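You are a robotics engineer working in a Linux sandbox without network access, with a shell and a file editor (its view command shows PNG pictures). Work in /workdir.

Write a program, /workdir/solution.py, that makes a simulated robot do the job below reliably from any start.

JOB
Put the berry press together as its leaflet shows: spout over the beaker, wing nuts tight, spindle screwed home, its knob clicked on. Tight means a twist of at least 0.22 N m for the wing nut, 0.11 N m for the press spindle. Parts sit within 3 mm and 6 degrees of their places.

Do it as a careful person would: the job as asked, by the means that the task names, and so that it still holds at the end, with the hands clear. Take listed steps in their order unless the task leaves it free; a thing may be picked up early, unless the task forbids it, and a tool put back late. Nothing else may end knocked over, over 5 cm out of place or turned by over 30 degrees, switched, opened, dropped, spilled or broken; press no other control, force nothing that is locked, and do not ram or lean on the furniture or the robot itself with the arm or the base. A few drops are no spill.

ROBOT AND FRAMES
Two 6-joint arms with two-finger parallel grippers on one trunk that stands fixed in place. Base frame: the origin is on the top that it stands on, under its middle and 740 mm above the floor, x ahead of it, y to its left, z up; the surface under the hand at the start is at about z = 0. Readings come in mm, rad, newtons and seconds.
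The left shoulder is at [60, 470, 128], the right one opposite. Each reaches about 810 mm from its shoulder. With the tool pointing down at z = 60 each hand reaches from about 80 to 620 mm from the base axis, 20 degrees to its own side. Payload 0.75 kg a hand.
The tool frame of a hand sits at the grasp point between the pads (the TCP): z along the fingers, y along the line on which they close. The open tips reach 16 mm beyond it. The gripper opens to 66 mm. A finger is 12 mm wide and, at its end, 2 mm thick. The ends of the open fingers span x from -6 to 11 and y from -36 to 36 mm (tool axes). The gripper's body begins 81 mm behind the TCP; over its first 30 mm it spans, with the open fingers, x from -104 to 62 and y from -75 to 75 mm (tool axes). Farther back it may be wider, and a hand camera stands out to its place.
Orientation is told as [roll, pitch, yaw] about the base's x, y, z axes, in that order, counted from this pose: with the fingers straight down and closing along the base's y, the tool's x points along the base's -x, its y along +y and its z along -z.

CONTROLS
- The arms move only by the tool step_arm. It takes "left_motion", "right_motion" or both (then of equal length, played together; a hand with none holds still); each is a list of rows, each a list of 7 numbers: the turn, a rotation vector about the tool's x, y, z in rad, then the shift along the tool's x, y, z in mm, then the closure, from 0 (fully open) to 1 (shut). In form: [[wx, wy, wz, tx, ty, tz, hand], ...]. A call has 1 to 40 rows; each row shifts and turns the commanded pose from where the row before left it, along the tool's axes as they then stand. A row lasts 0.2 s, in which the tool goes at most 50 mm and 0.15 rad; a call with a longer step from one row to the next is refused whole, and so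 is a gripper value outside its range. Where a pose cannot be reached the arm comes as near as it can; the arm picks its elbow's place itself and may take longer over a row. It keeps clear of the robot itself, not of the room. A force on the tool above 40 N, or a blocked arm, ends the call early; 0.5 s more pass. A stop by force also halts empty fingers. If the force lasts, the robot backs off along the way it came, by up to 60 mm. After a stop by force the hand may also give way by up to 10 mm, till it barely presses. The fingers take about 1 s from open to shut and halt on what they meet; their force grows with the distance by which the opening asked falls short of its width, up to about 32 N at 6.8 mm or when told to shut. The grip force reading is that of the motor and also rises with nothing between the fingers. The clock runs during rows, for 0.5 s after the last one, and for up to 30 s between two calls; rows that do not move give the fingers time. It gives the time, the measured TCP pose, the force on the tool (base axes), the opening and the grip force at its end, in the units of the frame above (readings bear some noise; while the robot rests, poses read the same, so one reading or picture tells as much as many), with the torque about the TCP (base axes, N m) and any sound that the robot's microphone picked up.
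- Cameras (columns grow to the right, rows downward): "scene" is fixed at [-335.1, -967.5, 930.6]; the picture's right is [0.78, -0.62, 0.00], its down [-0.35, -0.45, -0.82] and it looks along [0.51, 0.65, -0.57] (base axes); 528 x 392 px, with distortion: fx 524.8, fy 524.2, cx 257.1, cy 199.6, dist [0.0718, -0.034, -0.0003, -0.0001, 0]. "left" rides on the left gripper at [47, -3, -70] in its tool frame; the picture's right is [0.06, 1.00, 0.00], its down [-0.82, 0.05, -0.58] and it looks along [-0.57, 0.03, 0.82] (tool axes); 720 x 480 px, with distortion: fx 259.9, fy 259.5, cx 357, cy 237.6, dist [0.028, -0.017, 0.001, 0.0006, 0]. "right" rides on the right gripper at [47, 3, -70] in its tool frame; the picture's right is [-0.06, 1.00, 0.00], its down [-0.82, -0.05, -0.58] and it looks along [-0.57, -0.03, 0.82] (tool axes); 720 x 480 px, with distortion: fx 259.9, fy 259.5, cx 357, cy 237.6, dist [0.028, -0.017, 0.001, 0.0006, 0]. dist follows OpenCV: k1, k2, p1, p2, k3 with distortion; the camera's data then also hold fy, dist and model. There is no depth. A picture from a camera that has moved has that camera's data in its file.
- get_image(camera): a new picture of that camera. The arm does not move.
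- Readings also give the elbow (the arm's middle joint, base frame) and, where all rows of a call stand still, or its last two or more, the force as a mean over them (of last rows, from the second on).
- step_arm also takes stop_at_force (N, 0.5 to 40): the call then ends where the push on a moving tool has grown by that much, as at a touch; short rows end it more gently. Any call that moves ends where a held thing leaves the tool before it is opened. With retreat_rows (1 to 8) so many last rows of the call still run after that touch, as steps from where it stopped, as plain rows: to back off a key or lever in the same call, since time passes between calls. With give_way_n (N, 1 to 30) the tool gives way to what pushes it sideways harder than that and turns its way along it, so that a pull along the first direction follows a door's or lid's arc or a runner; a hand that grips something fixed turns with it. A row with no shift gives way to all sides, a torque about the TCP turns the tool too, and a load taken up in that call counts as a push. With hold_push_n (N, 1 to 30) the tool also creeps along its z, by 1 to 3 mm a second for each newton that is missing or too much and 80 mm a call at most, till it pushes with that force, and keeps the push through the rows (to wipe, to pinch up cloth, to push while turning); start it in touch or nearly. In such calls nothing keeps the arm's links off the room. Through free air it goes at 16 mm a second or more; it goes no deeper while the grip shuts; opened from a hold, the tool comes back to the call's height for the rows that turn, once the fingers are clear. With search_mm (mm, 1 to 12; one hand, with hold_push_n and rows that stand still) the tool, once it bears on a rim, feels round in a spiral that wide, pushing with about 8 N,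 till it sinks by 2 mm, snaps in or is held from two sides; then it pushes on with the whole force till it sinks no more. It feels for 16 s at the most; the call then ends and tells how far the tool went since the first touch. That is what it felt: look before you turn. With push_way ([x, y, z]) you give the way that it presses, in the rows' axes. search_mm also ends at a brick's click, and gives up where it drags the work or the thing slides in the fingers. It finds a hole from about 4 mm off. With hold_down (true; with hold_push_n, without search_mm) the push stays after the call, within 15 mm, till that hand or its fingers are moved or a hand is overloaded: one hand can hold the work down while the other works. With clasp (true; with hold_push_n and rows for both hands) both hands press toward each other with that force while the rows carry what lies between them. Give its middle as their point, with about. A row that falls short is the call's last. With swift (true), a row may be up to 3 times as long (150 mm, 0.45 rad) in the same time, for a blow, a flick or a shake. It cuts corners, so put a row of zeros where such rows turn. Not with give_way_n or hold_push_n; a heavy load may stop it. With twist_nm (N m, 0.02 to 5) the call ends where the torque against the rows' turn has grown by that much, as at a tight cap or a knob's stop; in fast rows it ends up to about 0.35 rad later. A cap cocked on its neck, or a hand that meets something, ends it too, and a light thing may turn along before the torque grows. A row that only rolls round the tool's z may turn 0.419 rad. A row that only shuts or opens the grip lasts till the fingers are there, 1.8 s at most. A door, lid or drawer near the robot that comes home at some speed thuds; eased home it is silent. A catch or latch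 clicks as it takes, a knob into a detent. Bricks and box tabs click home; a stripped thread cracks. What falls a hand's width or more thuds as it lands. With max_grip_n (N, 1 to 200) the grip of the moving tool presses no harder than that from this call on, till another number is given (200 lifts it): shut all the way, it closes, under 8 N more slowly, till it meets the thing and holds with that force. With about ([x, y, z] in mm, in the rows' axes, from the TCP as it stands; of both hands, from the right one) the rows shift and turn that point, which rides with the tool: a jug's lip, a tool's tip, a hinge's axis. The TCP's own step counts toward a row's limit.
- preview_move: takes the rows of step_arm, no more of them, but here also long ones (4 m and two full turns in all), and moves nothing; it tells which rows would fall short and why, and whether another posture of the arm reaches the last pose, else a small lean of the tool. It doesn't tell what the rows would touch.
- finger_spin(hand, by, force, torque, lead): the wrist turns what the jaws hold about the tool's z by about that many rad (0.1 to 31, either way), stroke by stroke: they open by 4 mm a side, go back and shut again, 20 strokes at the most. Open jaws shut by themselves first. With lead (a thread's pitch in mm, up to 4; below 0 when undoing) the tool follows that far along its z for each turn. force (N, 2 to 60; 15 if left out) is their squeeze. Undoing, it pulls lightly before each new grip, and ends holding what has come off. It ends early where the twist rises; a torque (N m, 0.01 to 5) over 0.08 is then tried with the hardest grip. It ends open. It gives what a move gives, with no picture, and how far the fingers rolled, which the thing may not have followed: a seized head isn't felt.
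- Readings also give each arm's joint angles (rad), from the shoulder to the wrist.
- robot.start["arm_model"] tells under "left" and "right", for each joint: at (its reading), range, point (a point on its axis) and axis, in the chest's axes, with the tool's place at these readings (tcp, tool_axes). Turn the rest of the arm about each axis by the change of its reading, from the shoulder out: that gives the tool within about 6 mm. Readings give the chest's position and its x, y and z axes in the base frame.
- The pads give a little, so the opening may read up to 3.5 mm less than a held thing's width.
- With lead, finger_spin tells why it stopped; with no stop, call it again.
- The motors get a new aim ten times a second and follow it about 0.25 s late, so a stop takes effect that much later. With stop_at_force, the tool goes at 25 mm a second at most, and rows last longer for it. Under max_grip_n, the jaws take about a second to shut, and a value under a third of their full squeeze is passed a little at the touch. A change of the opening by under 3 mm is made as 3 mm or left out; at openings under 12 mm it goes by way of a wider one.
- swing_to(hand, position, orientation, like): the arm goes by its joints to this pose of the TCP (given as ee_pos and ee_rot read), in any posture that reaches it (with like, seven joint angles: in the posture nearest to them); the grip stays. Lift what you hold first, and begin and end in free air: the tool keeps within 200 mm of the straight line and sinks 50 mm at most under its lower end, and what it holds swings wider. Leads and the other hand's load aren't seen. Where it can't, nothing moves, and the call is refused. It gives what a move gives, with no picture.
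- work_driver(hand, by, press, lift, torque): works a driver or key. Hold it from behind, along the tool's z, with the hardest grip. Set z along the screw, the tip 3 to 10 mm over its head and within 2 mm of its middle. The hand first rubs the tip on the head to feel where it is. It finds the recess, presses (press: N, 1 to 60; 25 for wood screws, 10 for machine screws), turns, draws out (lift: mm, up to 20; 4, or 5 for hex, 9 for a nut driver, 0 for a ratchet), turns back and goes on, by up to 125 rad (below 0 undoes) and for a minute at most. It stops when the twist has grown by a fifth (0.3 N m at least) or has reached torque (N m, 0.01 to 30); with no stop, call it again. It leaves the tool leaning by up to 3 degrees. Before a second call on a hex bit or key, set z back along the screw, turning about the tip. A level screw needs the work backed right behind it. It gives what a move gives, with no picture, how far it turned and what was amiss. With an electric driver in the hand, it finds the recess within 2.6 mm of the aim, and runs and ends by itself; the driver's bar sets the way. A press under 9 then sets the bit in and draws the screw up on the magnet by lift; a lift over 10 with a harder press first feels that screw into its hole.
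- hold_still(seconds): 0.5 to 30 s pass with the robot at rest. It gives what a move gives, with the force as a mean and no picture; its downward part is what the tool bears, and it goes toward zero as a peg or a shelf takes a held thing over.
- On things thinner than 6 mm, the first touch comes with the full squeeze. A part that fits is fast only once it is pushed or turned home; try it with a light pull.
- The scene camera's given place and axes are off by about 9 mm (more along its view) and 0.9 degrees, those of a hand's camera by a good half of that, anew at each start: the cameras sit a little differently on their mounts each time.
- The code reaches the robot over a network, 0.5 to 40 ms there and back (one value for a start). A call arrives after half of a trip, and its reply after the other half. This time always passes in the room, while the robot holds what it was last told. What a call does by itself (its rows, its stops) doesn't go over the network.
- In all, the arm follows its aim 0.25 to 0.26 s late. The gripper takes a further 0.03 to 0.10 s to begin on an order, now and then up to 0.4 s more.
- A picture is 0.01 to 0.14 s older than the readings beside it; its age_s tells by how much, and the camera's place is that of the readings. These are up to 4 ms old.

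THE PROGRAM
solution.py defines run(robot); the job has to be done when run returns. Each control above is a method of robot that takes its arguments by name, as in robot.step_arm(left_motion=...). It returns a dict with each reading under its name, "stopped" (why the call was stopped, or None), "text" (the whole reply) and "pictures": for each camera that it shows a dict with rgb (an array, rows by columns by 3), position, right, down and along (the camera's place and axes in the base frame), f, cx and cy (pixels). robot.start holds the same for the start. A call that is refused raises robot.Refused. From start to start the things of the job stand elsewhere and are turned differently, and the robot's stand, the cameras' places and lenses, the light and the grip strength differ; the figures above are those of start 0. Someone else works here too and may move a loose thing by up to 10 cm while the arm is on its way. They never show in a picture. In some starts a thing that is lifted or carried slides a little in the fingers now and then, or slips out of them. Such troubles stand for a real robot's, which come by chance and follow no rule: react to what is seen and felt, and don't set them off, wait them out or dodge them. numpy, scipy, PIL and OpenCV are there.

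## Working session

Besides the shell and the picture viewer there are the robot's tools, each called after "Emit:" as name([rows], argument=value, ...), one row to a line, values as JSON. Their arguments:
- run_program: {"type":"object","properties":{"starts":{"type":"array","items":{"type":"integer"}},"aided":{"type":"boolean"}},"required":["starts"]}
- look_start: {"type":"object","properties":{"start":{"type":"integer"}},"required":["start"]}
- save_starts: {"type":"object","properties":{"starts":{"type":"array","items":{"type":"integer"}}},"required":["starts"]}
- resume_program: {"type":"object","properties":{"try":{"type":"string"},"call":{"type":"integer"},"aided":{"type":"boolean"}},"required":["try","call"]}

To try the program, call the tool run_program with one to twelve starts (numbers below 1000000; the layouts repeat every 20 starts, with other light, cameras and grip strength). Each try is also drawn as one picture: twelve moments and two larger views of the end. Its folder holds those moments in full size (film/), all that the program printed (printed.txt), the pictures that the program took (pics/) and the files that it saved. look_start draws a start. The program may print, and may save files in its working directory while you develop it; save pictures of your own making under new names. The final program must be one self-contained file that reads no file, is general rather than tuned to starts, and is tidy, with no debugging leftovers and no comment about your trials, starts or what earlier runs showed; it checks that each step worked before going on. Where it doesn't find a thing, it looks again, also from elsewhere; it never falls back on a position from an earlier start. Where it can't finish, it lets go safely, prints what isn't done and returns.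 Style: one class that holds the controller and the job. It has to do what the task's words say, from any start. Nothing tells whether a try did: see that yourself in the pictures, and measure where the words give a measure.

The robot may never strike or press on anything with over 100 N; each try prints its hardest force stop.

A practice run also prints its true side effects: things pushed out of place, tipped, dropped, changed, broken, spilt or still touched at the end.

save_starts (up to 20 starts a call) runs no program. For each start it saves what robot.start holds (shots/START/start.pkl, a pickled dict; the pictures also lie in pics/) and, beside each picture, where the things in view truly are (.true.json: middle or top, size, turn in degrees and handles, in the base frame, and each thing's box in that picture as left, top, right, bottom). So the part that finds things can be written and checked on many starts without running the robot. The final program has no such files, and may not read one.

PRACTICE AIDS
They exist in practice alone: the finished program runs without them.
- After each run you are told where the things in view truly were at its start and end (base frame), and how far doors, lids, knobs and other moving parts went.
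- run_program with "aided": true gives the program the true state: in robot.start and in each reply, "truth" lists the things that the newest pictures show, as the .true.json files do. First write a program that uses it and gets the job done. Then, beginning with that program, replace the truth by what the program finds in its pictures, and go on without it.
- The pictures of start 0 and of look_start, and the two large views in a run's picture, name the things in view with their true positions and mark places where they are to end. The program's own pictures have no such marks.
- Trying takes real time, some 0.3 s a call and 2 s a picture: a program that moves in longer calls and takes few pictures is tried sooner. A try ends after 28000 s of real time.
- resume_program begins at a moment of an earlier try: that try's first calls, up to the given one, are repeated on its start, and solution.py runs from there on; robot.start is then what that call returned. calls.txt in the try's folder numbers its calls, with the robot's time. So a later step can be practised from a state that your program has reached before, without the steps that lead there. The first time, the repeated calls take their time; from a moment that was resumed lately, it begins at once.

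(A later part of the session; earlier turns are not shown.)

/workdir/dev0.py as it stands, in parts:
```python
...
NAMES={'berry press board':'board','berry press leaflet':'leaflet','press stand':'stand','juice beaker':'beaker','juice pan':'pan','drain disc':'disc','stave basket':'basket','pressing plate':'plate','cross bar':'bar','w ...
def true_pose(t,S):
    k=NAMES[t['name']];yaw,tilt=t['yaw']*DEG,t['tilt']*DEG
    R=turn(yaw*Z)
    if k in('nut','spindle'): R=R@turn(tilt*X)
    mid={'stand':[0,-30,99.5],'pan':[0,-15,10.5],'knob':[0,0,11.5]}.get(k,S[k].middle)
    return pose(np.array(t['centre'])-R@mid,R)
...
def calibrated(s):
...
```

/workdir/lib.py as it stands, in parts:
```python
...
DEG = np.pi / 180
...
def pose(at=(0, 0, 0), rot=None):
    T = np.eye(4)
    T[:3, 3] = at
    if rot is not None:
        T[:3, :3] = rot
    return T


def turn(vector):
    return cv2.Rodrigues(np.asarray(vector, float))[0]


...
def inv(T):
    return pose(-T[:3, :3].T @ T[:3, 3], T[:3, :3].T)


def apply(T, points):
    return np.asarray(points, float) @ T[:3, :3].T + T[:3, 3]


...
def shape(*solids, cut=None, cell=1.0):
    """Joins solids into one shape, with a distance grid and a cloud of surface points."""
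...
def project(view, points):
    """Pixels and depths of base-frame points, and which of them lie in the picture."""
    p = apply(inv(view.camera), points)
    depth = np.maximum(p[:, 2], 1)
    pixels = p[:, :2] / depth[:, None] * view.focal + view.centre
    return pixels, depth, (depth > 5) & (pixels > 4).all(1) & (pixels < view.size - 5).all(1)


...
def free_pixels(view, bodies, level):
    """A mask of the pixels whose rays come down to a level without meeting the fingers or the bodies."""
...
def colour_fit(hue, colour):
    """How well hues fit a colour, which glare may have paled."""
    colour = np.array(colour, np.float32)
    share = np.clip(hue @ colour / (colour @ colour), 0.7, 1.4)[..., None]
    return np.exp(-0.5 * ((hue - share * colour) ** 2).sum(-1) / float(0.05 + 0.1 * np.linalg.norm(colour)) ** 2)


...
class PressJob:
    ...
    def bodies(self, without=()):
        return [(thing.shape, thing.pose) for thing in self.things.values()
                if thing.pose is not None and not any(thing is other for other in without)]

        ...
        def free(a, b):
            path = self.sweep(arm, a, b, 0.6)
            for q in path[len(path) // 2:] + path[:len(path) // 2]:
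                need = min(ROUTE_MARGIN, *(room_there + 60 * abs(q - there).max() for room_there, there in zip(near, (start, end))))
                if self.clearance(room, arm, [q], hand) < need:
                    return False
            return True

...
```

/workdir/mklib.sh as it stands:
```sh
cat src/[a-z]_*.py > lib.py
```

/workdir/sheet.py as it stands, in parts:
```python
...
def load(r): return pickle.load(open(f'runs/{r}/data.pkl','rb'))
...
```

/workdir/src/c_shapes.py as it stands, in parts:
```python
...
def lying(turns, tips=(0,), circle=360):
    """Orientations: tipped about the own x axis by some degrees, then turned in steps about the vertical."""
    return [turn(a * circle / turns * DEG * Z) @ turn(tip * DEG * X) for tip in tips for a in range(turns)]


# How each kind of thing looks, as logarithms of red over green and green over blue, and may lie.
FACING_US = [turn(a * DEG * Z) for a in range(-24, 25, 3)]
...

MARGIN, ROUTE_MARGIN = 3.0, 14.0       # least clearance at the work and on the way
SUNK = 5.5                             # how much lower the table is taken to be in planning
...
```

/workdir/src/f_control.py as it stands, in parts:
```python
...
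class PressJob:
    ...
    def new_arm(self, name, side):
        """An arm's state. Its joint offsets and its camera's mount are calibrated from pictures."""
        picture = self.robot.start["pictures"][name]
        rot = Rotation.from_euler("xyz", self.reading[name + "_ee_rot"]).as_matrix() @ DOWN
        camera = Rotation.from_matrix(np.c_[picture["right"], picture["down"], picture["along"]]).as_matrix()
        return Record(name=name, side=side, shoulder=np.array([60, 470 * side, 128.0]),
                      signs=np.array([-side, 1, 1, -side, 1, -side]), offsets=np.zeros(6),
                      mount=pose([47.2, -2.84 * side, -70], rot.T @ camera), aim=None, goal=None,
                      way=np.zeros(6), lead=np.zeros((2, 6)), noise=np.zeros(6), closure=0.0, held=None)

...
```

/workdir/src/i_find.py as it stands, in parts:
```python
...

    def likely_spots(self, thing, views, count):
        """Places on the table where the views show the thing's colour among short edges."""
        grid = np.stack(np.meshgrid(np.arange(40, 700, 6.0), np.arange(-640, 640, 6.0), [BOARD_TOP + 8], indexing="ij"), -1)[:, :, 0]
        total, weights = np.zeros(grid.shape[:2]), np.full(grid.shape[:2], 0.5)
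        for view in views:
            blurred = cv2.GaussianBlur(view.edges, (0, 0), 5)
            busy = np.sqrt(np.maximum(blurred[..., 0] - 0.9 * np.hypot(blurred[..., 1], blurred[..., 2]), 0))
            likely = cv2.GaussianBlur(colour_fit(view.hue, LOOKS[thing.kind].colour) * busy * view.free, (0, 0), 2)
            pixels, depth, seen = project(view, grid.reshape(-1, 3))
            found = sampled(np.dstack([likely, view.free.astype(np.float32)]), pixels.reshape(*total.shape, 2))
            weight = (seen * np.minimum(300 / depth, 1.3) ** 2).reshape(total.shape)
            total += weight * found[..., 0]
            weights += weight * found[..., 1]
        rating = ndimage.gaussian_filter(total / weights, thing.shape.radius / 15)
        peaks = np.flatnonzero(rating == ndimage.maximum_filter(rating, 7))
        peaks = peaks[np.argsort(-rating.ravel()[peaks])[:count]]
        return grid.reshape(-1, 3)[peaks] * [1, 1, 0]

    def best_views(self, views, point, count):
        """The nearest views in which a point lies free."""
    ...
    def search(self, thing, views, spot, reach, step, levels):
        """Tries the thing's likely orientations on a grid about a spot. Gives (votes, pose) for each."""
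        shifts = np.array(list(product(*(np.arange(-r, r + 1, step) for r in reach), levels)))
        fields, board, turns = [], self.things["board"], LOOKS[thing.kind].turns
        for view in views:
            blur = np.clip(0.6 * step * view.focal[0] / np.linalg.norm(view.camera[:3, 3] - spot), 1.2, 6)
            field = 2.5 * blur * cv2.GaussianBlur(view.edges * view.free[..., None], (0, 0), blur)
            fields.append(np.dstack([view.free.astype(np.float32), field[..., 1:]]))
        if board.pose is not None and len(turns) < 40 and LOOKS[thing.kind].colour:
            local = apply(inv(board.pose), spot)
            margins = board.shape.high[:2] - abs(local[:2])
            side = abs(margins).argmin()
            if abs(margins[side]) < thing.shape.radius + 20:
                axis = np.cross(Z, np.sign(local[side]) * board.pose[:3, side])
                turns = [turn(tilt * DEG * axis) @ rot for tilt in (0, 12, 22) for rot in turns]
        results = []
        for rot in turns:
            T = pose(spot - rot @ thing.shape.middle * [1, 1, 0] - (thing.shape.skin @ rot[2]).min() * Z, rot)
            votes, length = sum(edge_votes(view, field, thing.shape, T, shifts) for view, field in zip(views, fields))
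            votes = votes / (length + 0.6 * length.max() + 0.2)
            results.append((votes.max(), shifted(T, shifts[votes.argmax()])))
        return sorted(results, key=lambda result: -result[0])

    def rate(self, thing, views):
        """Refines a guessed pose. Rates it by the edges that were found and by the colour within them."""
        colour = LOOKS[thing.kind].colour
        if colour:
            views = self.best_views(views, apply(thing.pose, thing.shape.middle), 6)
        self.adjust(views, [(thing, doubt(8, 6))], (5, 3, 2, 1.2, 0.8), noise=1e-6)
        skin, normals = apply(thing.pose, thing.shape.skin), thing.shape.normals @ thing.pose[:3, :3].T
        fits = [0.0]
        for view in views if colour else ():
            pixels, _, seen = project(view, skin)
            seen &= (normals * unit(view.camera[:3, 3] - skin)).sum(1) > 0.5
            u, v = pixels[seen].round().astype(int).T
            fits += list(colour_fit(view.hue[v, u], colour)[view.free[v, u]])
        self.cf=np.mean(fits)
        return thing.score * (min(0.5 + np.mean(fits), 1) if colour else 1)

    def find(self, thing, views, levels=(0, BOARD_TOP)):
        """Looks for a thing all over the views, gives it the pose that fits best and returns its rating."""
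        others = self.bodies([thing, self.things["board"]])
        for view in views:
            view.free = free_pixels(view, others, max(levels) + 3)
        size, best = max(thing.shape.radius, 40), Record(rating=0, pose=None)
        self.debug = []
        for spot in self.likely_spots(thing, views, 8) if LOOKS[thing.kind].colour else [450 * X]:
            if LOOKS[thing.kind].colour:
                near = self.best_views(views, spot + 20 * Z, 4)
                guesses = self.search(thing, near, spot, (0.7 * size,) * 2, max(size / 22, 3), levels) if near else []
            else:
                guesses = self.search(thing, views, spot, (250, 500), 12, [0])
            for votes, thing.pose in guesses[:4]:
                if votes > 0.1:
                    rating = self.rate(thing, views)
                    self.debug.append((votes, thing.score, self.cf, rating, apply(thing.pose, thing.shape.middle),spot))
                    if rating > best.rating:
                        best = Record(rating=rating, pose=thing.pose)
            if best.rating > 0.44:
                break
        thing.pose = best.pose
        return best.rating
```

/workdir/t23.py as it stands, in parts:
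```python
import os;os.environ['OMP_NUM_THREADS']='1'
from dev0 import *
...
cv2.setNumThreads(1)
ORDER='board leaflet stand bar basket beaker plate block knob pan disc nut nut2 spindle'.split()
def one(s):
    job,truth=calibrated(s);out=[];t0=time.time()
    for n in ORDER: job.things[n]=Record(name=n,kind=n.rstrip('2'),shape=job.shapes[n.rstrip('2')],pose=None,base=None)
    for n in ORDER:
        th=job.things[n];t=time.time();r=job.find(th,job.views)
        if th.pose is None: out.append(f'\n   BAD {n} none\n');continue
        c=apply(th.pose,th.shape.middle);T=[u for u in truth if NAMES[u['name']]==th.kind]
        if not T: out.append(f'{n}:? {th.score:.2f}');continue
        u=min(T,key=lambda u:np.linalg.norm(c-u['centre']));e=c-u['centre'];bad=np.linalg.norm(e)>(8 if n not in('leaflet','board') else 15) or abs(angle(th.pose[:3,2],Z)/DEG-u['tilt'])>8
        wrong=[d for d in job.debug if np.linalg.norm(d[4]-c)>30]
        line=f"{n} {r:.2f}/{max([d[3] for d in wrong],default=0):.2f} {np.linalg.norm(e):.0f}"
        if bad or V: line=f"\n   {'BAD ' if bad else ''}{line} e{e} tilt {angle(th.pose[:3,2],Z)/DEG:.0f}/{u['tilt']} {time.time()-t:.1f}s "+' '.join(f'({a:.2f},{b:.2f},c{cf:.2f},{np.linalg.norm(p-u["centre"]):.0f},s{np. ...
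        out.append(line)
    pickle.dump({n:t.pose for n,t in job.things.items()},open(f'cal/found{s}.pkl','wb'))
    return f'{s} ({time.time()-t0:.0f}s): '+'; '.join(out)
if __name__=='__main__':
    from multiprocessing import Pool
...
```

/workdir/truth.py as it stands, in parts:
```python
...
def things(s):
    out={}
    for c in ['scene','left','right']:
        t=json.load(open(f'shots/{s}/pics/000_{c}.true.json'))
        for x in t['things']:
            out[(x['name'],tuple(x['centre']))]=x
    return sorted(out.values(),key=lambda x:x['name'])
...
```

View /workdir/v/m.png

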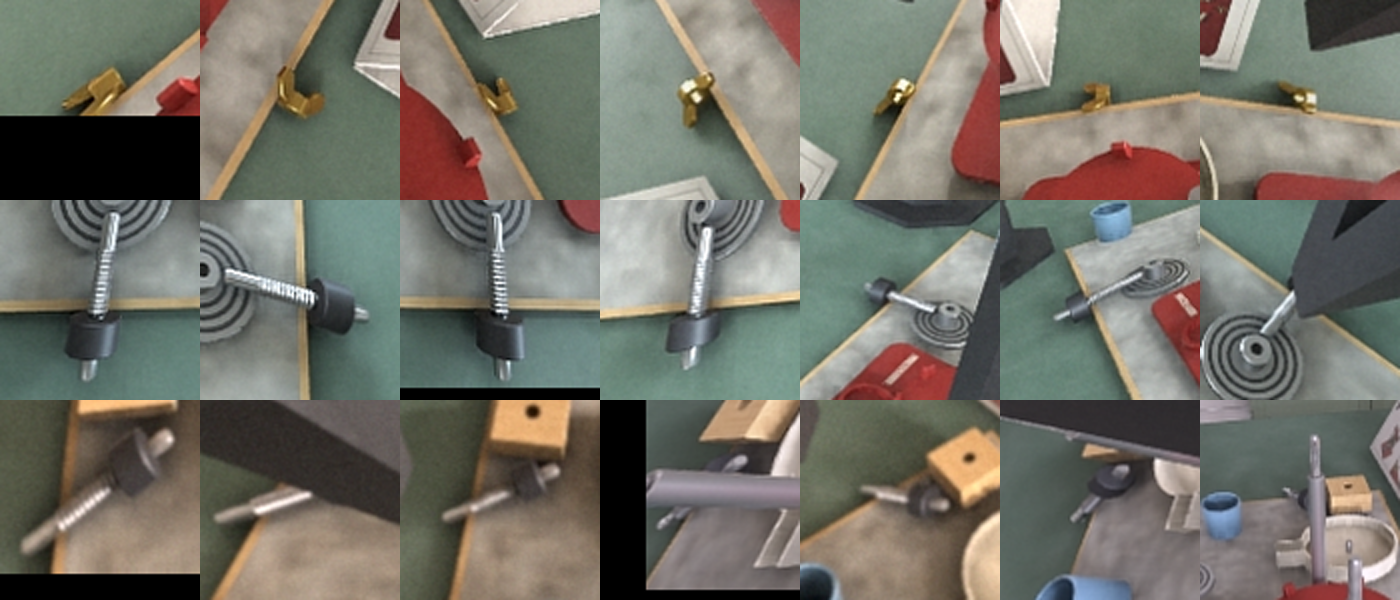

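```bash
cd /workdir; pkill -f t23.py; python3 - <<'E'
p='src/i_find.py';s=open(p).read()
a=s.index('        if board.pose is not None and len(turns)');b=s.index('        results = []')
s=s[:a]+'''        if LOOKS[thing.kind].tilts:
            local = apply(inv(board.pose), spot)
            margins = board.shape.high[:2] - abs(local[:2])
            side = abs(margins).argmin()
            if abs(margins[side]) < thing.shape.radius + 20:
                axis = np.cross(Z, np.sign(local[side]) * board.pose[:3, side])
                turns = turns + [turn(tilt * DEG * axis) @ rot for tilt in LOOKS[thing.kind].tilts for rot in turns]
'''+s[b:]
a=s.index('    def likely_spots')
s=s[:a]+'''    def balance_colours(self, views):
        """Finds each camera's colour cast from the grey board."""
        board = self.things["board"]
        top = apply(board.pose, board.shape.skin[board.shape.normals[:, 2] > 0.9])
        for arm in self.arms:
            hues = []
            for view in (view for view in views if view.arm is arm):
                pixels, _, seen = project(view, top)
                u, v = pixels[seen].astype(int).T
                hues.append(view.hue[v, u][view.free[v, u]])
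            arm.cast = (np.median(np.vstack(hues), 0) - BOARD_HUE).astype(np.float32)

'''+s[a:]
s=s.replace("colour_fit(view.hue, LOOKS","colour_fit(view.hue - view.arm.cast, LOOKS").replace("colour_fit(view.hue[v, u], colour)","colour_fit(view.hue[v, u] - view.arm.cast, colour)").replace("min(0.5 + np.mean(fits), 1)","min(np.mean(fits) / 0.6, 1)")
a=s.index('    def find(self')
s=s[:a]+'''    def find(self, thing, views, levels=(0, BOARD_TOP), spots=None):
        """Looks for a thing in the views, gives it the pose that fits best and returns its rating."""
        others = self.bodies([thing, self.things["board"]]) + [(self.shapes["robot"], pose())]
        for view in views:
            view.free = free_pixels(view, others, max(levels) + 3)
        size, best = max(thing.shape.radius, 40), Record(rating=0, pose=None)
        self.debug = []

        def try_about(spot, near, reach, step):
            for votes, thing.pose in self.search(thing, near, spot * [1, 1, 0], reach, step, levels)[:4] if near else ():
                rating = self.rate(thing, views) if votes > 0.08 else 0
                self.debug.append((votes, thing.score, self.cf, rating, apply(thing.pose, thing.shape.middle),spot))
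                if rating > best.rating:
                    best.rating, best.pose = rating, thing.pose

        if not LOOKS[thing.kind].colour:
            try_about(450 * X, views, (250, 500), 12)
        else:
            for spot in self.likely_spots(thing, views, 8) if spots is None else spots:
                try_about(spot, self.best_views(views, spot + 20 * Z, 4), (0.7 * size, 0.7 * size), max(size / 22, 3))
                if best.rating > GOOD_FIT:
                    break
            if best.rating:
                spot = apply(best.pose, thing.shape.middle)
                try_about(spot, self.best_views(views, spot, 5), (0.6 * size, 0.6 * size), max(size / 30, 2.5))
        thing.pose = best.pose
        return best.rating
'''
open(p,'w').write(s)
p='src/c_shapes.py';s=open(p).read()
a=s.index('# How each kind');b=s.index('MARGIN, ROUTE')
s=s[:a]+'''def looks(colour, turns, tilts=(12, 22)):
    """A colour as logarithms of red over green and green over blue, likely orientations, and tilts on the board's edge."""
    return Record(colour=colour, turns=turns, tilts=tilts)


FACING_US = [turn(a * DEG * Z) for a in range(-24, 25, 3)]
LOOKS = dict(
    board=looks(None, FACING_US, ()), leaflet=looks(None, FACING_US, ()), stand=looks((0.8, 0.09), lying(60), ()),
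    bar=looks((0.8, 0.09), lying(40, circle=180), ()), basket=looks((0.22, 0.34), lying(1)),
    beaker=looks((-0.21, -0.1), lying(1)), block=looks((0.17, 0.35), lying(8, circle=90)),
    disc=looks((0.02, 0.06), lying(1)), pan=looks((0.06, 0.17), lying(36), (9,)), plate=looks((0.14, 0.26), lying(1)),
    knob=looks((0.28, 0.22), lying(1)), nut=looks((0.19, 0.58), lying(24, (70, 90, 115, 135)) + lying(12, (0, 180), 180), (25,)),
    spindle=looks((0.01, 0.04), lying(40, (72, 81, 90, 99)), ()))
BOARD_HUE = (0.05, 0.11)
BOARD_TOP, BASE_TOP = 9.0, 20.0
GOOD_FIT = 0.42                        # rating from which a found pose is trusted

'''+s[b:]
open(p,'w').write(s)
p='src/f_control.py';s=open(p).read()
s=s.replace("closure=0.0, held=None)","closure=0.0, held=None, cast=np.zeros(2))")
open(p,'w').write(s)
E
sh mklib.sh; cat > t27.py <<'E'
import os;os.environ['OMP_NUM_THREADS']='1'
from dev0 import *
import sys
cv2.setNumThreads(1)
ORDER='board leaflet stand bar basket beaker block disc pan plate knob nut nut2 spindle'.split()
def one(s):
    job,truth=calibrated(s);out=[]
    if not os.path.exists(f'cal/found{s}.pkl'): return ''
    F=pickle.load(open(f'cal/found{s}.pkl','rb'))
    for n in ORDER: job.things[n]=Record(name=n,kind=n.rstrip('2'),shape=job.shapes[n.rstrip('2')],pose=None,base=None)
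    job.things['board'].pose=F['board']
    for v in job.views: v.free=free_pixels(v,[],0)
    job.balance_colours(job.views);out.append(str([a.cast for a in job.arms]).replace('array','').replace(', dtype=float32',''))
    for n in ORDER[1:]:
        th=job.things[n];T=[u for u in truth if NAMES[u['name']]==th.kind]
        if n in('disc','pan','plate','knob','nut2','spindle') and T:
            others = job.bodies([th, job.things["board"]]) + [(job.shapes["robot"], pose())]
            for v in job.views: v.free=free_pixels(v,others,12)
            S=job.likely_spots(th,job.views,20);d=np.min([np.linalg.norm((S-u['centre'])[:,:2],axis=1) for u in T],0);k=np.flatnonzero(d<max(th.shape.radius,40)*.75)
            out.append(f'{n} {k[0] if len(k) else "X"}({d[k[0]] if len(k) else d.min():.0f})')
        if F[n] is not None and (not T or min(np.linalg.norm(apply(F[n],th.shape.middle)-u['centre']) for u in T)<35): th.pose=F[n]
        elif T and n!='nut2': th.pose=true_pose(T[0],job.shapes)
    return f'{s}: '+' '.join(out)
if __name__=='__main__':
    from multiprocessing import Pool
    with Pool(2) as p:
        for r in p.imap(one,[int(a) for a in sys.argv[1:]]): print(r,flush=True)
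E
python3 t27.py $(seq 0 19)
```

```text
0: [([ 0.01, -0.04]), ([ 0.04, -0.02])] disc 0(1) pan 0(37) plate 0(14) knob 0(14) nut2 0(4) spindle 0(6)
1: [([-0.03, -0.08]), ([-0.02, -0.07])] disc 0(11) pan 0(33) plate 0(16) knob 0(13) nut2 0(5) spindle X(103)
2: [([-0.02, -0.02]), ([0.03, 0.01])] disc 0(4) pan 0(42) plate 0(10) knob 0(17) nut2 0(4) spindle 0(26)
3: [([ 0.01, -0.01]), ([ 0.02, -0.01])] disc 0(7) pan 0(37) plate 0(12) knob 0(19) nut2 0(2) spindle 0(19)
4: [([0.  , 0.01]), ([-0.01,  0.02])] disc 0(3) pan 0(31) plate 0(23) knob 0(17) nut2 0(6) spindle 1(15)
5: [([ 0.04, -0.02]), ([ 0.03, -0.05])] disc 0(1) pan 0(41) plate 0(7) knob 0(13) nut2 0(4) spindle 0(18)
6: [([-0.06, -0.09]), ([-0.03, -0.07])] disc 0(4) pan 1(44) plate 0(9) knob 0(4) nut2 0(4) spindle 1(6)
7: [([0.04, 0.  ]), ([ 0.03, -0.02])] disc 0(1) pan 0(43) plate 0(23) knob 0(22) nut2 0(9) spindle X(68)
8: [([-0.  ,  0.01]), ([0.02, 0.03])] disc 0(4) pan 1(42) plate 0(20) knob 0(18) nut2 0(8) spindle 5(26)
9: [([0.03, 0.03]), ([-0.01,  0.02])] disc 0(15) pan 0(21) plate 0(14) knob 0(11) nut2 0(8) spindle X(38)
10: [([ 0.03, -0.01]), ([0.04, 0.04])] disc 0(7) pan 0(42) plate 0(23) knob 0(13) nut2 0(8) spindle 0(18)
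11: [([0.11, 0.01]), ([ 0.05, -0.12])] disc 0(6) pan 0(34) plate 0(21) knob 0(12) nut2 0(4) spindle 1(17)
12: [([0.08, 0.03]), ([0.05, 0.04])] disc 0(1) pan 1(32) plate 0(9) knob 0(16) nut2 0(5) spindle 9(16)
13: [([ 0.04, -0.01]), ([-0.02, -0.01])] disc 3(3) pan 0(25) plate 0(32) knob 0(20) nut2 0(6) spindle 6(25)
14: [([ 0.01, -0.01]), ([ 0.01, -0.02])] disc 0(1) pan 0(39) plate 0(15) knob 0(12) nut2 0(8) spindle 0(22)
15: [([ 0.  , -0.02]), ([0.02, 0.04])] disc 0(10) pan 0(48) plate 0(17) knob 0(12) nut2 0(4) spindle 0(26)
16: [([0.07, 0.06]), ([0.05, 0.05])] disc 0(6) pan X(61) plate 0(28) knob 0(14) nut2 0(9) spindle 0(26)
17: [([ 0.03, -0.01]), ([0.05, 0.  ])] disc 0(1) pan 0(38) plate 0(35) knob 0(11) nut2 0(3) spindle 3(20)
```

```bash
cd /workdir; python3 - <<'E'
p='src/i_find.py';s=open(p).read()
s=s.replace("thing.shape.radius / 15)","thing.shape.radius / 11)").replace("self.likely_spots(thing, views, 8)","self.likely_spots(thing, views, 12)")
s=s.replace('''        others = self.bodies([thing, self.things["board"]]) + [(self.shapes["robot"], pose())]
        for view in views:
            view.free = free_pixels(view, others, max(levels) + 3)
        size, best = max(thing.shape.radius, 40), Record(rating=0, pose=None)
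        self.debug = []
''','''        size, best, block = max(thing.shape.radius, 40), Record(rating=0, pose=None), self.things["block"]
        self.debug = []
        if thing.kind == "spindle" and block.pose is not None:
            thing.pose = block.pose @ pose(4 * Z)
            self.mask(views, thing, 45)
            rating = self.rate(thing, views)
            if rating > GOOD_FIT - 0.07:
                return rating
        self.mask(views, thing, max(levels) + 3)
''')
s=s.replace('''    def balance_colours''','''    def mask(self, views, thing, level):
        """Marks the pixels in which nothing else that is known stands above a level."""
        others = self.bodies([thing, self.things["board"]]) + [(self.shapes["robot"], pose())]
        for view in views:
            view.free = free_pixels(view, others, level)

    def balance_colours''')
open(p,'w').write(s)
p='t23.py';s=open(p).read()
s=s.replace("ORDER='board leaflet stand bar basket beaker plate block knob pan disc nut nut2 spindle'.split()","ORDER='board leaflet stand bar basket beaker block disc pan plate knob nut nut2 spindle'.split()")
s=s.replace("r=job.find(th,job.views)\n","r=job.find(th,job.views,*([[0]] if n in('board','leaflet') else []))\n        if n=='board': job.balance_colours(job.views)\n").replace("(8 if n not in('leaflet','board') else 15)","(16 if n not in('leaflet','board') else 25)").replace("{n} {r:.2f}/{max([d[3] for d in wrong],default=0):.2f} {np.linalg.norm(e):.0f}","{n[:3]} {100*r:.0f}\"+(f\"/{100*max([d[3] for d in wrong]):.0f}\" if wrong else '')+\"").replace("'; '.join","' '.join")
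open(p,'w').write(s)
E
sh mklib.sh; nohup python3 t23.py q 16 13 11 0 6 1 7 12 8 9 18 19 17 2 3 4 5 10 14 15 > v/find.txt 2>&1 &
sleep 5; cat /workdir/v/find.txt
```

```text
(no output)
```

```bash
cd /workdir; for f in exp2 exp5 exp6 exp7 exp8 exp9; do echo "#### $f"; cat $f.py; done | cut -c1-260
```

```text
#### exp2
def run(robot):
    job=load_state(PressJob,robot,'/workdir/runs/007_start0/state_bar.pkl');st=job.things['stand']
    for n,t in job.things.items(): t.base=st if n in('beaker','pan','disc','basket','plate','bar') else None
    for a in job.arms: a.mount_error=np.zeros(6)
    arm=job.arms[1];obs(job,arm,dict(stand=STAND,bar=sp(.2,1),basket=sp(.2,1),pan=sp(.2,1)),'stand')
    th=job.things['nut'];G=st.pose@pose([POST,0,195]);room=job.room([th]);p=job.plan_move(th,th.pose,G,18,room)
    P(p.arm.name,p.cost,angle((th.pose@p.pick)[:3,2],-Z)/DEG,angle((G@p.place)[:3,2],-Z)/DEG,joints_for(p.arm.shoulder,th.pose@p.pick),joints_for(p.arm.shoulder,G@p.place),p.pick)
    arm=p.arm
    for a in job.arms:
        if a is not arm: job.park(a)
    op=min(p.width+2*PICK_PLAY,OPEN);T=job.above_support(th.pose@p.pick,op)
    job.travel(arm,shifted(T,-BACK_OFF*T[:3,2]),job.room());job.set_opening(arm,op)
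    obs(job,arm,dict(nut=sp(3,3,5,1)),'pre');show_truth(job,'nut');P(apply(th.pose,th.shape.middle))
    T=job.above_support(th.pose@p.pick,op)
    job.slide(arm,shifted(T,-8*T[:3,2]),8);job.settle(arm,1);obs(job,arm,dict(nut=sp(1,1)),'near');T=job.above_support(th.pose@p.pick,op);job.slide(arm,T,4);P('at',*err(job,arm))
    job.set_opening(arm,0,20);P('shut',job.width(arm),job.reading[arm.name+'_gripper_force'],*err(job,arm))
    th.in_hand=inv(T)@th.pose;arm.held=th
    job.slide(arm,shifted(T,PICK_LIFT*Z),8);obs(job,arm,dict(nut=sp(8,3)),'held');show_truth(job,'nut');P(th.in_hand,inv(p.pick))
    def target():
        D=inv(st.pose)@job.goal(arm)@th.in_hand
        return st.pose@pose([POST,0,0],turn(upright(D[:3,2],Z))@D[:3,:3])@inv(th.in_hand)
    job.travel(arm,shifted(G@p.place,18*Z),room)
    obs(job,arm,dict(nut=sp(4,2),stand=STAND,bar=sp(.2,1)),'hover');show_truth(job,'nut')
    job.slide(arm,shifted(target(),204*Z),6)
    for k in range(4):
        obs(job,arm,dict(nut=sp(1,.5),stand=STAND,bar=sp(.1,.3)),'low');show_truth(job,'nut')
        T=shifted(target(),202*Z);e=(T@th.in_hand)[:3,3]-th.pose[:3,3];P('e',e)
        if np.linalg.norm(e[:2])<.7: break
        arm.goal=joints_for(arm.shoulder,T)[0];job.nudge(arm)
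    save_state(job,'nutlow')
    for z in(198,195,192,189):
        job.slide(arm,shifted(target(),z*Z),2);P('z',z,*err(job,arm),job.reading[arm.name+'_ft_force']);obs(job,arm,dict(nut=sp(2,1),stand=STAND,bar=sp(.1,.3)),'down');show_truth(job,'nut')
    save_state(job,'nuton')
#### exp5
def run(robot):
    job=load_state(PressJob,robot,'/workdir/runs/007_start0/state_bar.pkl');st=job.things['stand']
    for n,t in job.things.items(): t.base=st if n in('beaker','pan','disc','basket','plate','bar') else None
    for a in job.arms: a.mount_error=np.zeros(6)
    arm=job.arms[1];obs(job,arm,dict(stand=STAND,bar=sp(.2,1),basket=sp(.2,1),pan=sp(.2,1)),'stand')
    th=job.things['nut'];G=st.pose@pose([POST,0,195]);room=job.room([th]);p=job.plan_move(th,th.pose,G,18,room)
    P(p.arm.name,p.cost,angle((th.pose@p.pick)[:3,2],-Z)/DEG,angle((G@p.place)[:3,2],-Z)/DEG,joints_for(p.arm.shoulder,th.pose@p.pick),joints_for(p.arm.shoulder,G@p.place),p.pick)
    arm=p.arm
    for a in job.arms:
        if a is not arm: job.park(a)
    op=min(p.width+2*PICK_PLAY,OPEN);T=job.above_support(th.pose@p.pick,op)
    job.travel(arm,shifted(T,-BACK_OFF*T[:3,2]),job.room());job.set_opening(arm,op)
    obs(job,arm,dict(nut=sp(3,3,5,1)),'pre');show_truth(job,'nut');P(apply(th.pose,th.shape.middle))
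    T=job.above_support(th.pose@p.pick,op)
    job.slide(arm,shifted(T,-8*T[:3,2]),8);job.settle(arm,1);obs(job,arm,dict(nut=sp(1,1)),'near');T=job.above_support(th.pose@p.pick,op);job.slide(arm,T,4);P('at',*err(job,arm))
    job.set_opening(arm,0,20);P('shut',job.width(arm),job.reading[arm.name+'_gripper_force'],*err(job,arm))
    th.in_hand=inv(T)@th.pose;arm.held=th
    job.slide(arm,shifted(T,PICK_LIFT*Z),8);obs(job,arm,dict(nut=sp(8,3)),'held');show_truth(job,'nut');P(th.in_hand,inv(p.pick))
    def target():
        D=inv(st.pose)@job.goal(arm)@th.in_hand
        return st.pose@pose([POST,0,0],turn(upright(D[:3,2],Z))@D[:3,:3])@inv(th.in_hand)
    job.travel(arm,shifted(G@p.place,18*Z),room)
    obs(job,arm,dict(nut=sp(4,2),stand=STAND,bar=sp(.2,1)),'hover');show_truth(job,'nut')
    job.slide(arm,shifted(target(),204*Z),6)
    for k in range(4):
        obs(job,arm,dict(nut=sp(1,.5),stand=STAND,bar=sp(.1,.3)),'low');show_truth(job,'nut')
        T=shifted(target(),202*Z);e=(T@th.in_hand)[:3,3]-th.pose[:3,3];P('e',e)
        if np.linalg.norm(e[:2])<.7: break
        arm.goal=joints_for(arm.shoulder,T)[0];job.nudge(arm)
    save_state(job,'nutlow')
    for z in(194,187):
        job.slide(arm,shifted(target(),z*Z),2);P('z',z,*err(job,arm),job.reading[arm.name+'_ft_force']);obs(job,arm,dict(nut=sp(2,1),stand=STAND,bar=sp(.1,.3)),'down');show_truth(job,'nut')
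    save_state(job,'nuton')
    D=lambda:dict(nut=sp(2,1,10,2),stand=STAND,bar=sp(.1,.3))
    job.set_opening(arm,50);arm.held=None;th.base=st;obs(job,arm,D(),'rel');show_truth(job,'nut')
    T=job.goal(arm);job.slide(arm,shifted(T,-BACK_OFF*T[:3,2]),8);obs(job,arm,D(),'back')
    LEAN=12*DEG
    def fork_pose():
        c=apply(th.pose,9*Z);out=unit((c-arm.shoulder)*[1,1,0]);z=-Z*np.cos(LEAN)+out*np.sin(LEAN);best=None
        for s,a in product((0,np.pi),(-.4,-.2,0,.2,.4)):
            y=turn((s+a)*Z)@th.pose[:3,1];y=unit(y-z*(y@z));T=pose(c-16*z+2*(z*[1,1,0])*-1,np.c_[np.cross(y,z),y,z]);q=joints_for(arm.shoulder,T)[0]
            if q[5]>-2.95 and (best is None or q[5]<best[1][5]): best=T,q
        return best[0]
    T=fork_pose();job.set_opening(arm,24);job.travel(arm,shifted(T,30*Z),job.room())
    for k in range(12):
        obs(job,arm,D(),'above');show_truth(job,'nut','stand');job.follow(arm,job.sweep(arm,arm.goal,joints_for(arm.shoulder,shifted(fork_pose(),24*Z))[0]));job.slide(arm,fork_pose(),6);job.settle(arm)
        q0=arm.goal.copy();q1=joints_for(arm.shoulder,shifted(job.goal(arm),-.5*Z))[0];q1[5]=2.9
        st_=job.play(arm,[q0+(q1-q0)*s for s in np.linspace(0,1,int((q1[5]-q0[5])/.1))[1:]],twist_nm=.1)
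        roll=job.joints(arm)[5]-q0[5]
        P('k',k,'stop',st_,'w',job.width(arm),'roll',roll/DEG,job.reading['right_wrist_torque'],job.reading['right_ft_force'],*err(job,arm))
        y=job.tool(arm)[:3,1];a=np.arctan2(y[1],y[0])-33*DEG;th.pose=pose(th.pose[:3,3],turn(a*Z));obs(job,arm,D(),'turned');show_truth(job,'nut','stand')
        if st_: break
        job.slide(arm,shifted(job.goal(arm),24*Z));q=arm.goal.copy();q[5]=-2;job.follow(arm,job.sweep(arm,arm.goal,q,1.5))
    save_state(job,'nutstop')
    for k in range(16):
        q=arm.goal.copy();q[5]+=.025;s=job.play(arm,[q],rest=2);T=job.tool(arm)
        P('tw',k,s,'q6',job.joints(arm)[5]/DEG,(arm.goal-job.joints(arm))/DEG,'tz %.2f'%(T[:3,2]@job.reading['right_wrist_torque']),job.reading['right_ft_force'],[l for l in job.reading['text'].split('\n') if 'sound' in l]);snap(job,arm,'nut','stand')
#### exp6
def run(robot):
    job=load_state(PressJob,robot,'/workdir/runs/012_start0/state_nutstop.pkl');st=job.things['stand'];arm=job.arms[1];job.rebase(arm)
    snap(job,arm,'nut')
    job.set_opening(arm,50);job.slide(arm,shifted(job.goal(arm),30*Z))
    th=job.things['spindle'];R=turn(-21*DEG*Z)@turn(-X*80*DEG);th.pose=pose(np.array([372,249,21])-45*R[:,2],R)
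    G=st.pose@pose([0,0,168]);room=job.room([th]);p=job.plan_move(th,th.pose,G,32,room)
    P(p.arm.name,p.cost,angle((th.pose@p.pick)[:3,2],-Z)/DEG,angle((G@p.place)[:3,2],-Z)/DEG)
    vpick(job,th,p,(10,7,4,2,1.2,.8),sp(3,6,15,1));O=dict(stand=STAND,bar=sp(.1,.4))
    vplace(job,th,p,G,32,191,(180,170,165,162),room,O);arm=p.arm
    D=lambda:dict(spindle=sp(1,.5,.1,2),**O)
    job.set_opening(arm,42);arm.held=None;th.base=st;obs(job,arm,D(),'rel');show_truth(job,'spindle')
    T=job.goal(arm);job.slide(arm,shifted(T,-BACK_OFF*T[:3,2]),8);job.park(arm);arm=job.arms[1]
    LEAN=14*DEG
    def grip_pose(a):
        c=apply(th.pose,66.8*Z);out=unit((c-arm.shoulder)*[1,1,0]);z=-Z*np.cos(LEAN)+out*np.sin(LEAN);y=np.cross(Z,out)
        return pose(c-8*z,np.c_[np.cross(y,z),y,z]@turn(a*Z))
    job.travel(arm,shifted(grip_pose(-1),30*Z),job.room());job.set_opening(arm,42);obs(job,arm,D(),'above');job.slide(arm,grip_pose(-1),5);job.settle(arm);obs(job,arm,D(),'at')
    save_state(job,'spgrip')
    for k in range(24):
        job.set_opening(arm,0,10);w=job.width(arm)
        q0=arm.goal.copy();q1=joints_for(arm.shoulder,shifted(grip_pose(1.1),-1.0*Z))[0]
        s=job.play(arm,[q0+(q1-q0)*s for s in np.linspace(0,1,19)[1:]],twist_nm=.15)
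        P('k',k,s,'w',w,job.width(arm),'roll %.0f'%((job.joints(arm)[5]-q0[5])/DEG),tz(job,arm),job.reading['right_ft_force'],*err(job,arm))
        job.set_opening(arm,42)
        if s: break
        obs(job,arm,D(),'turned');show_truth(job,'press spindle','bar')
        job.follow(arm,job.sweep(arm,arm.goal,joints_for(arm.shoulder,grip_pose(-1))[0],2))
    obs(job,arm,D(),'turned');show_truth(job,'press spindle','bar')
    job.follow(arm,job.sweep(arm,arm.goal,joints_for(arm.shoulder,grip_pose(-.2))[0],2));job.settle(arm)
    save_state(job,'spstop');job.set_opening(arm,0,30)
    for k in range(16):
        q=arm.goal.copy();q[5]+=.025;s=job.play(arm,[q],rest=2)
        P('tw',k,s,'q6 %.1f'%(job.joints(arm)[5]/DEG),(arm.goal-job.joints(arm))/DEG,tz(job,arm),job.reading['right_ft_force'],sound(job));snap(job,arm,'press spindle')
#### exp7
def run(robot):
    job=load_state(PressJob,robot,'/workdir/runs/007_start0/state_bar.pkl');st=job.things['stand'];job.reading=robot.start
    for n,t in job.things.items(): t.base=st if n in('beaker','pan','disc','basket','plate','bar') else None
    for a in job.arms: a.mount_error=np.zeros(6);job.sync(a)
    arm=job.arms[1];obs(job,arm,dict(stand=STAND,bar=sp(.2,1),basket=sp(.2,1),pan=sp(.2,1)),'stand')
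    th=job.things['spindle'];R=turn(-21*DEG*Z)@turn(-X*80*DEG);th.pose=pose(np.array([372,249,21])-45*R[:,2],R)
    G=st.pose@pose([0,0,168]);room=job.room([th]);p=job.plan_move(th,th.pose,G,32,room)
    vpick(job,th,p,(10,7,4,2,1.2,.8),sp(3,6,15,1));O=dict(stand=STAND,bar=sp(.1,.4))
    vplace(job,th,p,G,32,191,(175,166),room,O);arm=p.arm
    D=lambda:dict(spindle=sp(.3,.3,.1,2),**O)
    job.set_opening(arm,42);arm.held=None;th.base=st;obs(job,arm,D(),'rel');show_truth(job,'spindle')
    T=job.goal(arm);job.slide(arm,shifted(T,-BACK_OFF*T[:3,2]),8);job.park(arm);arm=job.arms[1]
    LEAN=14*DEG
    def grip_pose(a):
        c=apply(th.pose,66.8*Z);out=unit((c-arm.shoulder)*[1,1,0]);z=-Z*np.cos(LEAN)+out*np.sin(LEAN);y=np.cross(Z,out)
        return pose(c-8*z,np.c_[np.cross(y,z),y,z]@turn(a*Z))
    job.travel(arm,shifted(grip_pose(-1),30*Z),job.room());job.set_opening(arm,42);obs(job,arm,D(),'above');job.slide(arm,grip_pose(-1),5);job.settle(arm);obs(job,arm,D(),'at')
    save_state(job,'spgrip')
    for k in range(24):
        job.set_opening(arm,0,10);w=job.width(arm)
        if w<20: break
        q0=arm.goal.copy();q1=joints_for(arm.shoulder,shifted(grip_pose(1.1),-1.0*Z))[0]
        s=job.play(arm,[q0+(q1-q0)*s for s in np.linspace(0,1,19)[1:]],twist_nm=.15)
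        P('k',k,s,'w',w,job.width(arm),'roll %.0f'%((job.joints(arm)[5]-q0[5])/DEG),tz(job,arm),job.reading['right_ft_force'],*err(job,arm))
        job.set_opening(arm,42)
        if s: break
        obs(job,arm,D(),'turned');show_truth(job,'press spindle','bar','stand')
        job.follow(arm,job.sweep(arm,arm.goal,joints_for(arm.shoulder,grip_pose(-1))[0],2))
    obs(job,arm,D(),'turned');show_truth(job,'press spindle','bar')
    job.follow(arm,job.sweep(arm,arm.goal,joints_for(arm.shoulder,grip_pose(-.2))[0],2));job.settle(arm)
    save_state(job,'spstop');job.set_opening(arm,0,30)
    for k in range(16):
        q=arm.goal.copy();q[5]+=.025;s=job.play(arm,[q],rest=2)
        P('tw',k,s,'q6 %.1f'%(job.joints(arm)[5]/DEG),(arm.goal-job.joints(arm))/DEG,tz(job,arm),job.reading['right_ft_force'],sound(job));snap(job,arm,'press spindle')
#### exp8
def run(robot):
    job=load_state(PressJob,robot,'/workdir/runs/014_start0/state_spstop.pkl');st=job.things['stand'];job.reading=robot.start
    arm=job.arms[1];job.sync(arm);job.slide(arm,shifted(job.goal(arm),40*Z))
    th=job.things['knob'];spi=job.things['spindle'];O=dict(stand=STAND,bar=sp(.1,.3),spindle=sp(.1,.3))
    obs(job,arm,O,'sp')
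    G=spi.pose@pose([0,0,75.3]);room=job.room([th]);p=job.plan_move(th,th.pose,G,28,room)
    P(p.arm.name,p.cost,angle((th.pose@p.pick)[:3,2],-Z)/DEG,angle((G@p.place)[:3,2],-Z)/DEG)
    vpick(job,th,p);arm=p.arm
    vplace(job,th,p,G,28,249,(246,),room,O)
    save_state(job,'knoblow')
    for k in range(24):
        s=job.play(arm,job.line(arm,job.goal(arm),shifted(job.goal(arm),-2*Z)),rest=3)
        P('k',k,s,*err(job,arm),job.reading[arm.name+'_ft_force'],job.width(arm),sound(job));obs(job,arm,{th.name:sp(2,1),**O},'down');show_truth(job,'knob')
        if s or 'click' in job.reading['text']: break
    for k in range(3):
        s=job.play(arm,job.line(arm,job.goal(arm),shifted(job.goal(arm),-2*Z)),rest=3)
        P('k',k,s,*err(job,arm),job.reading[arm.name+'_ft_force'],job.width(arm),sound(job));obs(job,arm,{th.name:sp(2,1),**O},'down');show_truth(job,'knob')
    job.slide(arm,job.tool(arm));job.set_opening(arm,66);arm.held=None;job.slide(arm,shifted(job.goal(arm),40*Z));obs(job,arm,{th.name:sp(2,1),**O},'end');show_truth(job,'knob','spindle')
#### exp9
def run(robot):
    job=load_state(PressJob,robot,'/workdir/runs/015_start0/state_knoblow.pkl');st=job.things['stand'];job.reading=robot.start
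    arm=job.arms[1];arm.held=None;arm.closure=0;job.sync(arm)
    th=job.things['knob'];spi=job.things['spindle'];O=dict(stand=STAND,bar=sp(.1,.3))
    th.pose=spi.pose@pose([0,0,77]);th.base=st
    D=lambda:dict(knob=sp(.3,.3,.1,2),**O)
    obs(job,arm,D(),'sp');show_truth(job,'knob')
    job.set_opening(arm,0)
    T=job.goal(arm);top=apply(th.pose,23*Z);T=pose(top-16*T[:3,2],T[:3,:3])
    job.slide(arm,shifted(T,8*Z),4);job.settle(arm);obs(job,arm,D(),'sp');show_truth(job,'knob')
    for f in (8,14,20,26,30):
        way=(job.tool(arm)[:3,:3].T@-Z).tolist()
        s=job.play(arm,[],rest=12,hold_push_n=f,push_way=way)
        P('push',f,s,job.tool(arm)[:3,3],job.reading['right_ft_force'],sound(job));obs(job,arm,D(),'push');show_truth(job,'knob','press stand','press spindle')
        if 'click' in job.reading['text']: break
    job.sync(arm);job.slide(arm,shifted(job.goal(arm),30*Z));job.set_opening(arm,66);obs(job,arm,D(),'end');show_truth(job,'knob','spindle')
```

```bash
cd /workdir; grep -E "^(k|tw) " runs/012_start0/log.txt | cut -c1-200; grep -E "twist_nm" runs/012_start0/replies.txt | tail -2 | cut -c1-600; echo; grep -E "^(k|tw) " runs/014_start0/log.txt | cut -c1-170 | tail -22; grep "^push" runs/016_start0/log.txt | cut -c1-400; cat v/find.txt | cut -c1-330
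```

```text
k 0 stop None w 23.8 roll 327.1695063177366 [-0.08, 0.11, 0.05] [2.1, 1.8, 1.0] [-0.04  1.37 -1.07] [0.   0.2  0.65]
k 1 stop None w 23.8 roll 253.50214565033602 [-0.18, 0.07, 0.05] [5.9, 6.1, 2.2] [-2.7   2.04  3.25] [ 0.79 -0.63  1.07]
k 2 stop None w 23.8 roll 261.88771895811567 [-0.1, 0.11, 0.01] [2.5, 3.4, -0.1] [-1.75  0.02  3.97] [ 0.54 -0.47  0.62]
k 3 stop None w 23.8 roll 258.73290468627613 [-0.09, 0.11, 0.04] [-2.6, -0.9, 1.2] [-0.19  1.13  1.26] [0.51 0.14 0.85]
k 4 stop None w 23.7 roll 253.332605129275 [0.11, -0.17, 0.03] [-0.6, 1.1, -3.9] [-1.92  2.36  4.06] [ 0.75 -0.27  0.47]
k 5 stop None w 23.8 roll 257.6636057772424 [-0.09, 0.04, 0.07] [0.8, 2.8, -1.0] [-3.42  1.27  3.83] [ 0.42 -0.43  0.66]
k 6 stop None w 23.8 roll 256.74782702327695 [0.12, -0.11, 0.08] [1.7, 1.0, -2.7] [-1.92  0.16  2.69] [ 0.22 -0.23  0.42]
k 7 stop None w 23.8 roll 258.8530323044387 [0.07, -0.12, 0.05] [-0.3, 1.2, -3.1] [-2.37  0.48  3.65] [ 0.33 -0.2   0.55]
k 8 stop None w 23.8 roll 254.7362888095328 [0.07, 0.07, 0.07] [-1.8, -1.9, 0.2] [-0.04  1.45  0.56] [0.1  0.14 0.03]
k 9 stop None w 23.8 roll 258.7166349297301 [-0.05, -0.04, 0.0] [-3.6, -4.3, -1.6] [ 0.29 -0.11 -1.04] [-0.24  0.28  0.53]
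k 10 stop None w 23.8 roll 253.69621675239125 [-0.15, 0.15, 0.03] [1.3, 2.7, 2.6] [-1.01  1.03  2.93] [ 0.48 -0.21  0.93]
k 11 stop stopped in row 28 (right hand): the torque grew by the amount asked; the commanded pose is now the measured one w 23.7 roll 155.75714832670667 [0.06, -0.05, 0.01] [-0.2, -0.3, -1.4] [0. 0. 0
tw 0 None q6 70.39457738089568 [ 0.    0.    0.   -0.11  0.    0.63] tz -0.04 [-0.2, 0.3, -3.0] []
tw 1 None q6 71.48319719164427 [ 0.    0.11  0.11 -0.11  0.    0.97] tz -0.11 [0.4, -0.2, -5.2] []
tw 2 None q6 72.51452122287974 [ 0.    0.11  0.11  0.   -0.06  1.38] tz -0.17 [-0.1, 0.4, -5.0] []
tw 3 None q6 73.8896199311937 [ 0.    0.11  0.11  0.   -0.06  1.43] tz -0.17 [-0.1, 0.5, -5.4] []
tw 4 None q6 75.09283130096844 [ 0.    0.11  0.11  0.11 -0.06  1.66] tz -0.21 [0.0, -0.5, -5.3] []
tw 5 None q6 76.181451111717 [ 0.    0.11  0.11  0.11 -0.06  2.01] tz -0.23 [2.7, 3.7, -1.4] []
tw 6 None q6 77.61384559954406 [ 0.    0.23  0.11  0.11 -0.06  2.01] tz -0.24 [2.1, 1.9, -4.0] []
tw 7 None q6 78.87435274883188 [ 0.    0.23  0.11  0.   -0.06  2.18] tz -0.26 [0.1, -0.5, -7.2] []
tw 8 None q6 80.02026833909352 [ 0.    0.23  0.11  0.   -0.06  2.46] tz -0.35 [-1.4, -0.7, -6.7] []
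tw 9 None q6 81.39536704740749 [-0.11  0.23  0.    0.17 -0.06  2.52] tz -0.29 [1.1, 1.2, -3.7] []
tw 10 None q6 82.71316997620839 [-0.23  0.23  0.    0.29 -0.06  2.64] tz -0.36 [2.2, 1.1, -3.9] []
tw 11 None q6 83.91638134598311 [-0.23  0.23  0.    0.29  0.    2.86] tz -0.45 [-1.0, -2.6, -6.4] []
tw 12 None q6 85.00500115673168 [-0.23  0.23  0.    0.29  0.    3.21] tz -0.49 [1.3, 1.3, -3.6] []
tw 13 None q6 86.49469142407183 [-0.23  0.23  0.    0.29  0.    3.15] tz -0.47 [0.7, -0.1, -4.5] []
tw 14 None q6 87.69790279384655 [-0.23  0.23  0.    0.29  0.    3.38] tz -0.55 [0.8, 0.7, -4.6] []
tw 15 None q6 88.7865226045951 [-0.23  0.29  0.    0.29  0.    3.72] tz -0.55 [1.1, 0.5, -5.4] []
303 step_arm {'right_motion': 4, 'twist_nm': 0.1} 708.3 [369.7, -157.7, 218.7] [0.101, 0.203, -2.04] F [1.3, 2.7, 2.6] T [-0.15, 0.15, 0.03] w 23.8 0.2 []
313 step_arm {'right_motion': 40, 'twist_nm': 0.1} 736.9 [373.0, -160.1, 215.0] [0.183, -0.117, -0.4] F [-0.2, -0.3, -1.4] T [0.06, -0.05, 0.01] w 23.7 0.0 ['stopped in row 28 (right hand): the torque grew by the amount asked; the commanded pose is now the measured one']

k 6 None w 30.6 29.6 roll 119 -0.07 [3.3, 2.1, 6.4] [ 4.29 -0.52 -5.44] [-0.6  -0.08  0.44]
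k 7 None w 30.2 29.9 roll 119 -0.09 [1.5, 1.4, -1.1] [ 4.35 -0.6  -3.92] [-0.35 -0.13  0.4 ]
k 8 None w 30.7 30.4 roll 119 -0.05 [1.3, 1.3, -0.6] [ 2.35 -0.98 -0.82] [-0.34 -0.03  0.63]
k 9 None w 30.7 30.7 roll 119 -0.08 [-0.2, -1.6, -0.2] [ 3.05 -1.24  1.37] [-0.15 -0.43  0.5 ]
k 10 None w 31.0 31.0 roll 119 -0.06 [3.8, 3.1, 0.6] [ 4.35 -1.19  3.04] [ 0.23 -0.69  0.63]
k 11 stopped in row 18 (right hand): the torque grew by the amount asked; the commanded pose is now the measured one w 31.4 30.9 roll 113 0.03 [1.9, 3.0, 1.9] [0. 0. 0.] 
tw 0 None q6 -10.5 [-0.14  0.12 -0.15  0.24 -0.22  0.48] -0.13 [-1.4, -2.8, 1.0] []
tw 1 None q6 -8.8 [-0.14  0.12 -0.15  0.24 -0.16  0.19] -0.04 [0.4, 1.8, 4.5] []
tw 2 None q6 -7.6 [-0.14  0.12 -0.15  0.24 -0.16  0.42] -0.09 [-2.0, -2.4, -0.2] []
tw 3 None q6 -6.4 [-0.14  0.12 -0.15  0.24 -0.16  0.65] -0.16 [-2.4, -4.3, 0.4] []
tw 4 None q6 -5.0 [-0.14  0.12 -0.03  0.24 -0.16  0.71] -0.19 [-2.1, -3.9, 0.8] []
tw 5 None q6 -3.6 [-0.14  0.12 -0.03  0.35 -0.16  0.77] -0.17 [0.2, -0.5, 1.7] []
tw 6 None q6 -2.2 [-0.26  0.06 -0.03  0.41 -0.16  0.77] -0.19 [-0.6, -2.1, 1.0] []
tw 7 None q6 -1.1 [-0.26  0.06 -0.03  0.41 -0.16  1.11] -0.24 [-0.4, -0.9, 0.6] []
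tw 8 None q6 -0.0 [-0.26  0.06 -0.03  0.41 -0.16  1.45] -0.24 [0.5, -0.8, 1.3] []
tw 9 None q6 1.5 [-0.14  0.06 -0.03  0.41 -0.16  1.4 ] -0.22 [0.3, -0.6, 1.7] []
tw 10 None q6 3.1 [-0.14  0.06 -0.03  0.52 -0.16  1.23] -0.27 [-1.5, -3.9, 0.7] []
tw 11 None q6 4.5 [-0.14  0.06 -0.03  0.52 -0.22  1.23] -0.24 [3.0, 0.5, 1.8] []
tw 12 None q6 5.9 [-0.14  0.06 -0.03  0.52 -0.22  1.28] -0.27 [-0.1, -2.7, -0.4] []
tw 13 None q6 7.2 [-0.14  0.06  0.08  0.52 -0.22  1.4 ] -0.3 [-1.2, -2.5, 0.2] []
tw 14 None q6 8.7 [-0.14  0.06  0.08  0.52 -0.22  1.34] -0.25 [-1.6, -2.2, 0.3] []
tw 15 None q6 9.8 [-0.14  0.06  0.08  0.52 -0.22  1.68] -0.32 [-1.4, -4.0, -0.7] []
push 8 None [367.27 -79.65 281.53] [3.8, 5.0, 10.7] []
push 14 None [367.02 -79.58 281.36] [2.4, 3.1, 17.5] ['heard: snap']
push 20 None [366.47 -79.72 281.18] [-0.3, 1.1, 23.0] []
push 26 None [366.94 -80.48 280.68] [0.8, 1.5, 31.2] []
push 30 None [368.22 -80.52 280.65] [-1.0, 0.6, 33.9] []
```

```bash
cd /workdir; cat v/find.txt | cut -c1-330
```

```text
multiprocessing.pool.RemoteTraceback: 
"""
Traceback (most recent call last):
  File "/workdir/t23.py", line 10, in one
    th=job.things[n];t=time.time();r=job.find(th,job.views,*([[0]] if n in('board','leaflet') else []))
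                                     ~~~~~~~~^^^^^^^^^^^^^^^^^^^^^^^^^^^^^^^^^^^^^^^^^^^^^^^^^^^^^^^^^^
  File "/workdir/lib.py", line 1115, in find
    try_about(spot, self.best_views(views, spot + 20 * Z, 4), (0.7 * size, 0.7 * size), max(size / 22, 3))
    ~~~~~~~~~^^^^^^^^^^^^^^^^^^^^^^^^^^^^^^^^^^^^^^^^^^^^^^^^^^^^^^^^^^^^^^^^^^^^^^^^^^^^^^^^^^^^^^^^^^^^^
  File "/workdir/lib.py", line 1107, in try_about
    self.debug.append((votes, thing.score, self.cf, rating, apply(thing.pose, thing.shape.middle),spot))
                              ^^^^^^^^^^^
AttributeError: 'types.SimpleNamespace' object has no attribute 'score'
"""

The above exception was the direct cause of the following exception:

Traceback (most recent call last):
  File "/workdir/t23.py", line 26, in <module>
    for r in p.imap(one,[int(a) for a in sys.argv[2:]]): print(r,flush=True)
             ~~~~~~^^^^^^^^^^^^^^^^^^^^^^^^^^^^^^^^^^^^
AttributeError: 'types.SimpleNamespace' object has no attribute 'score'
```

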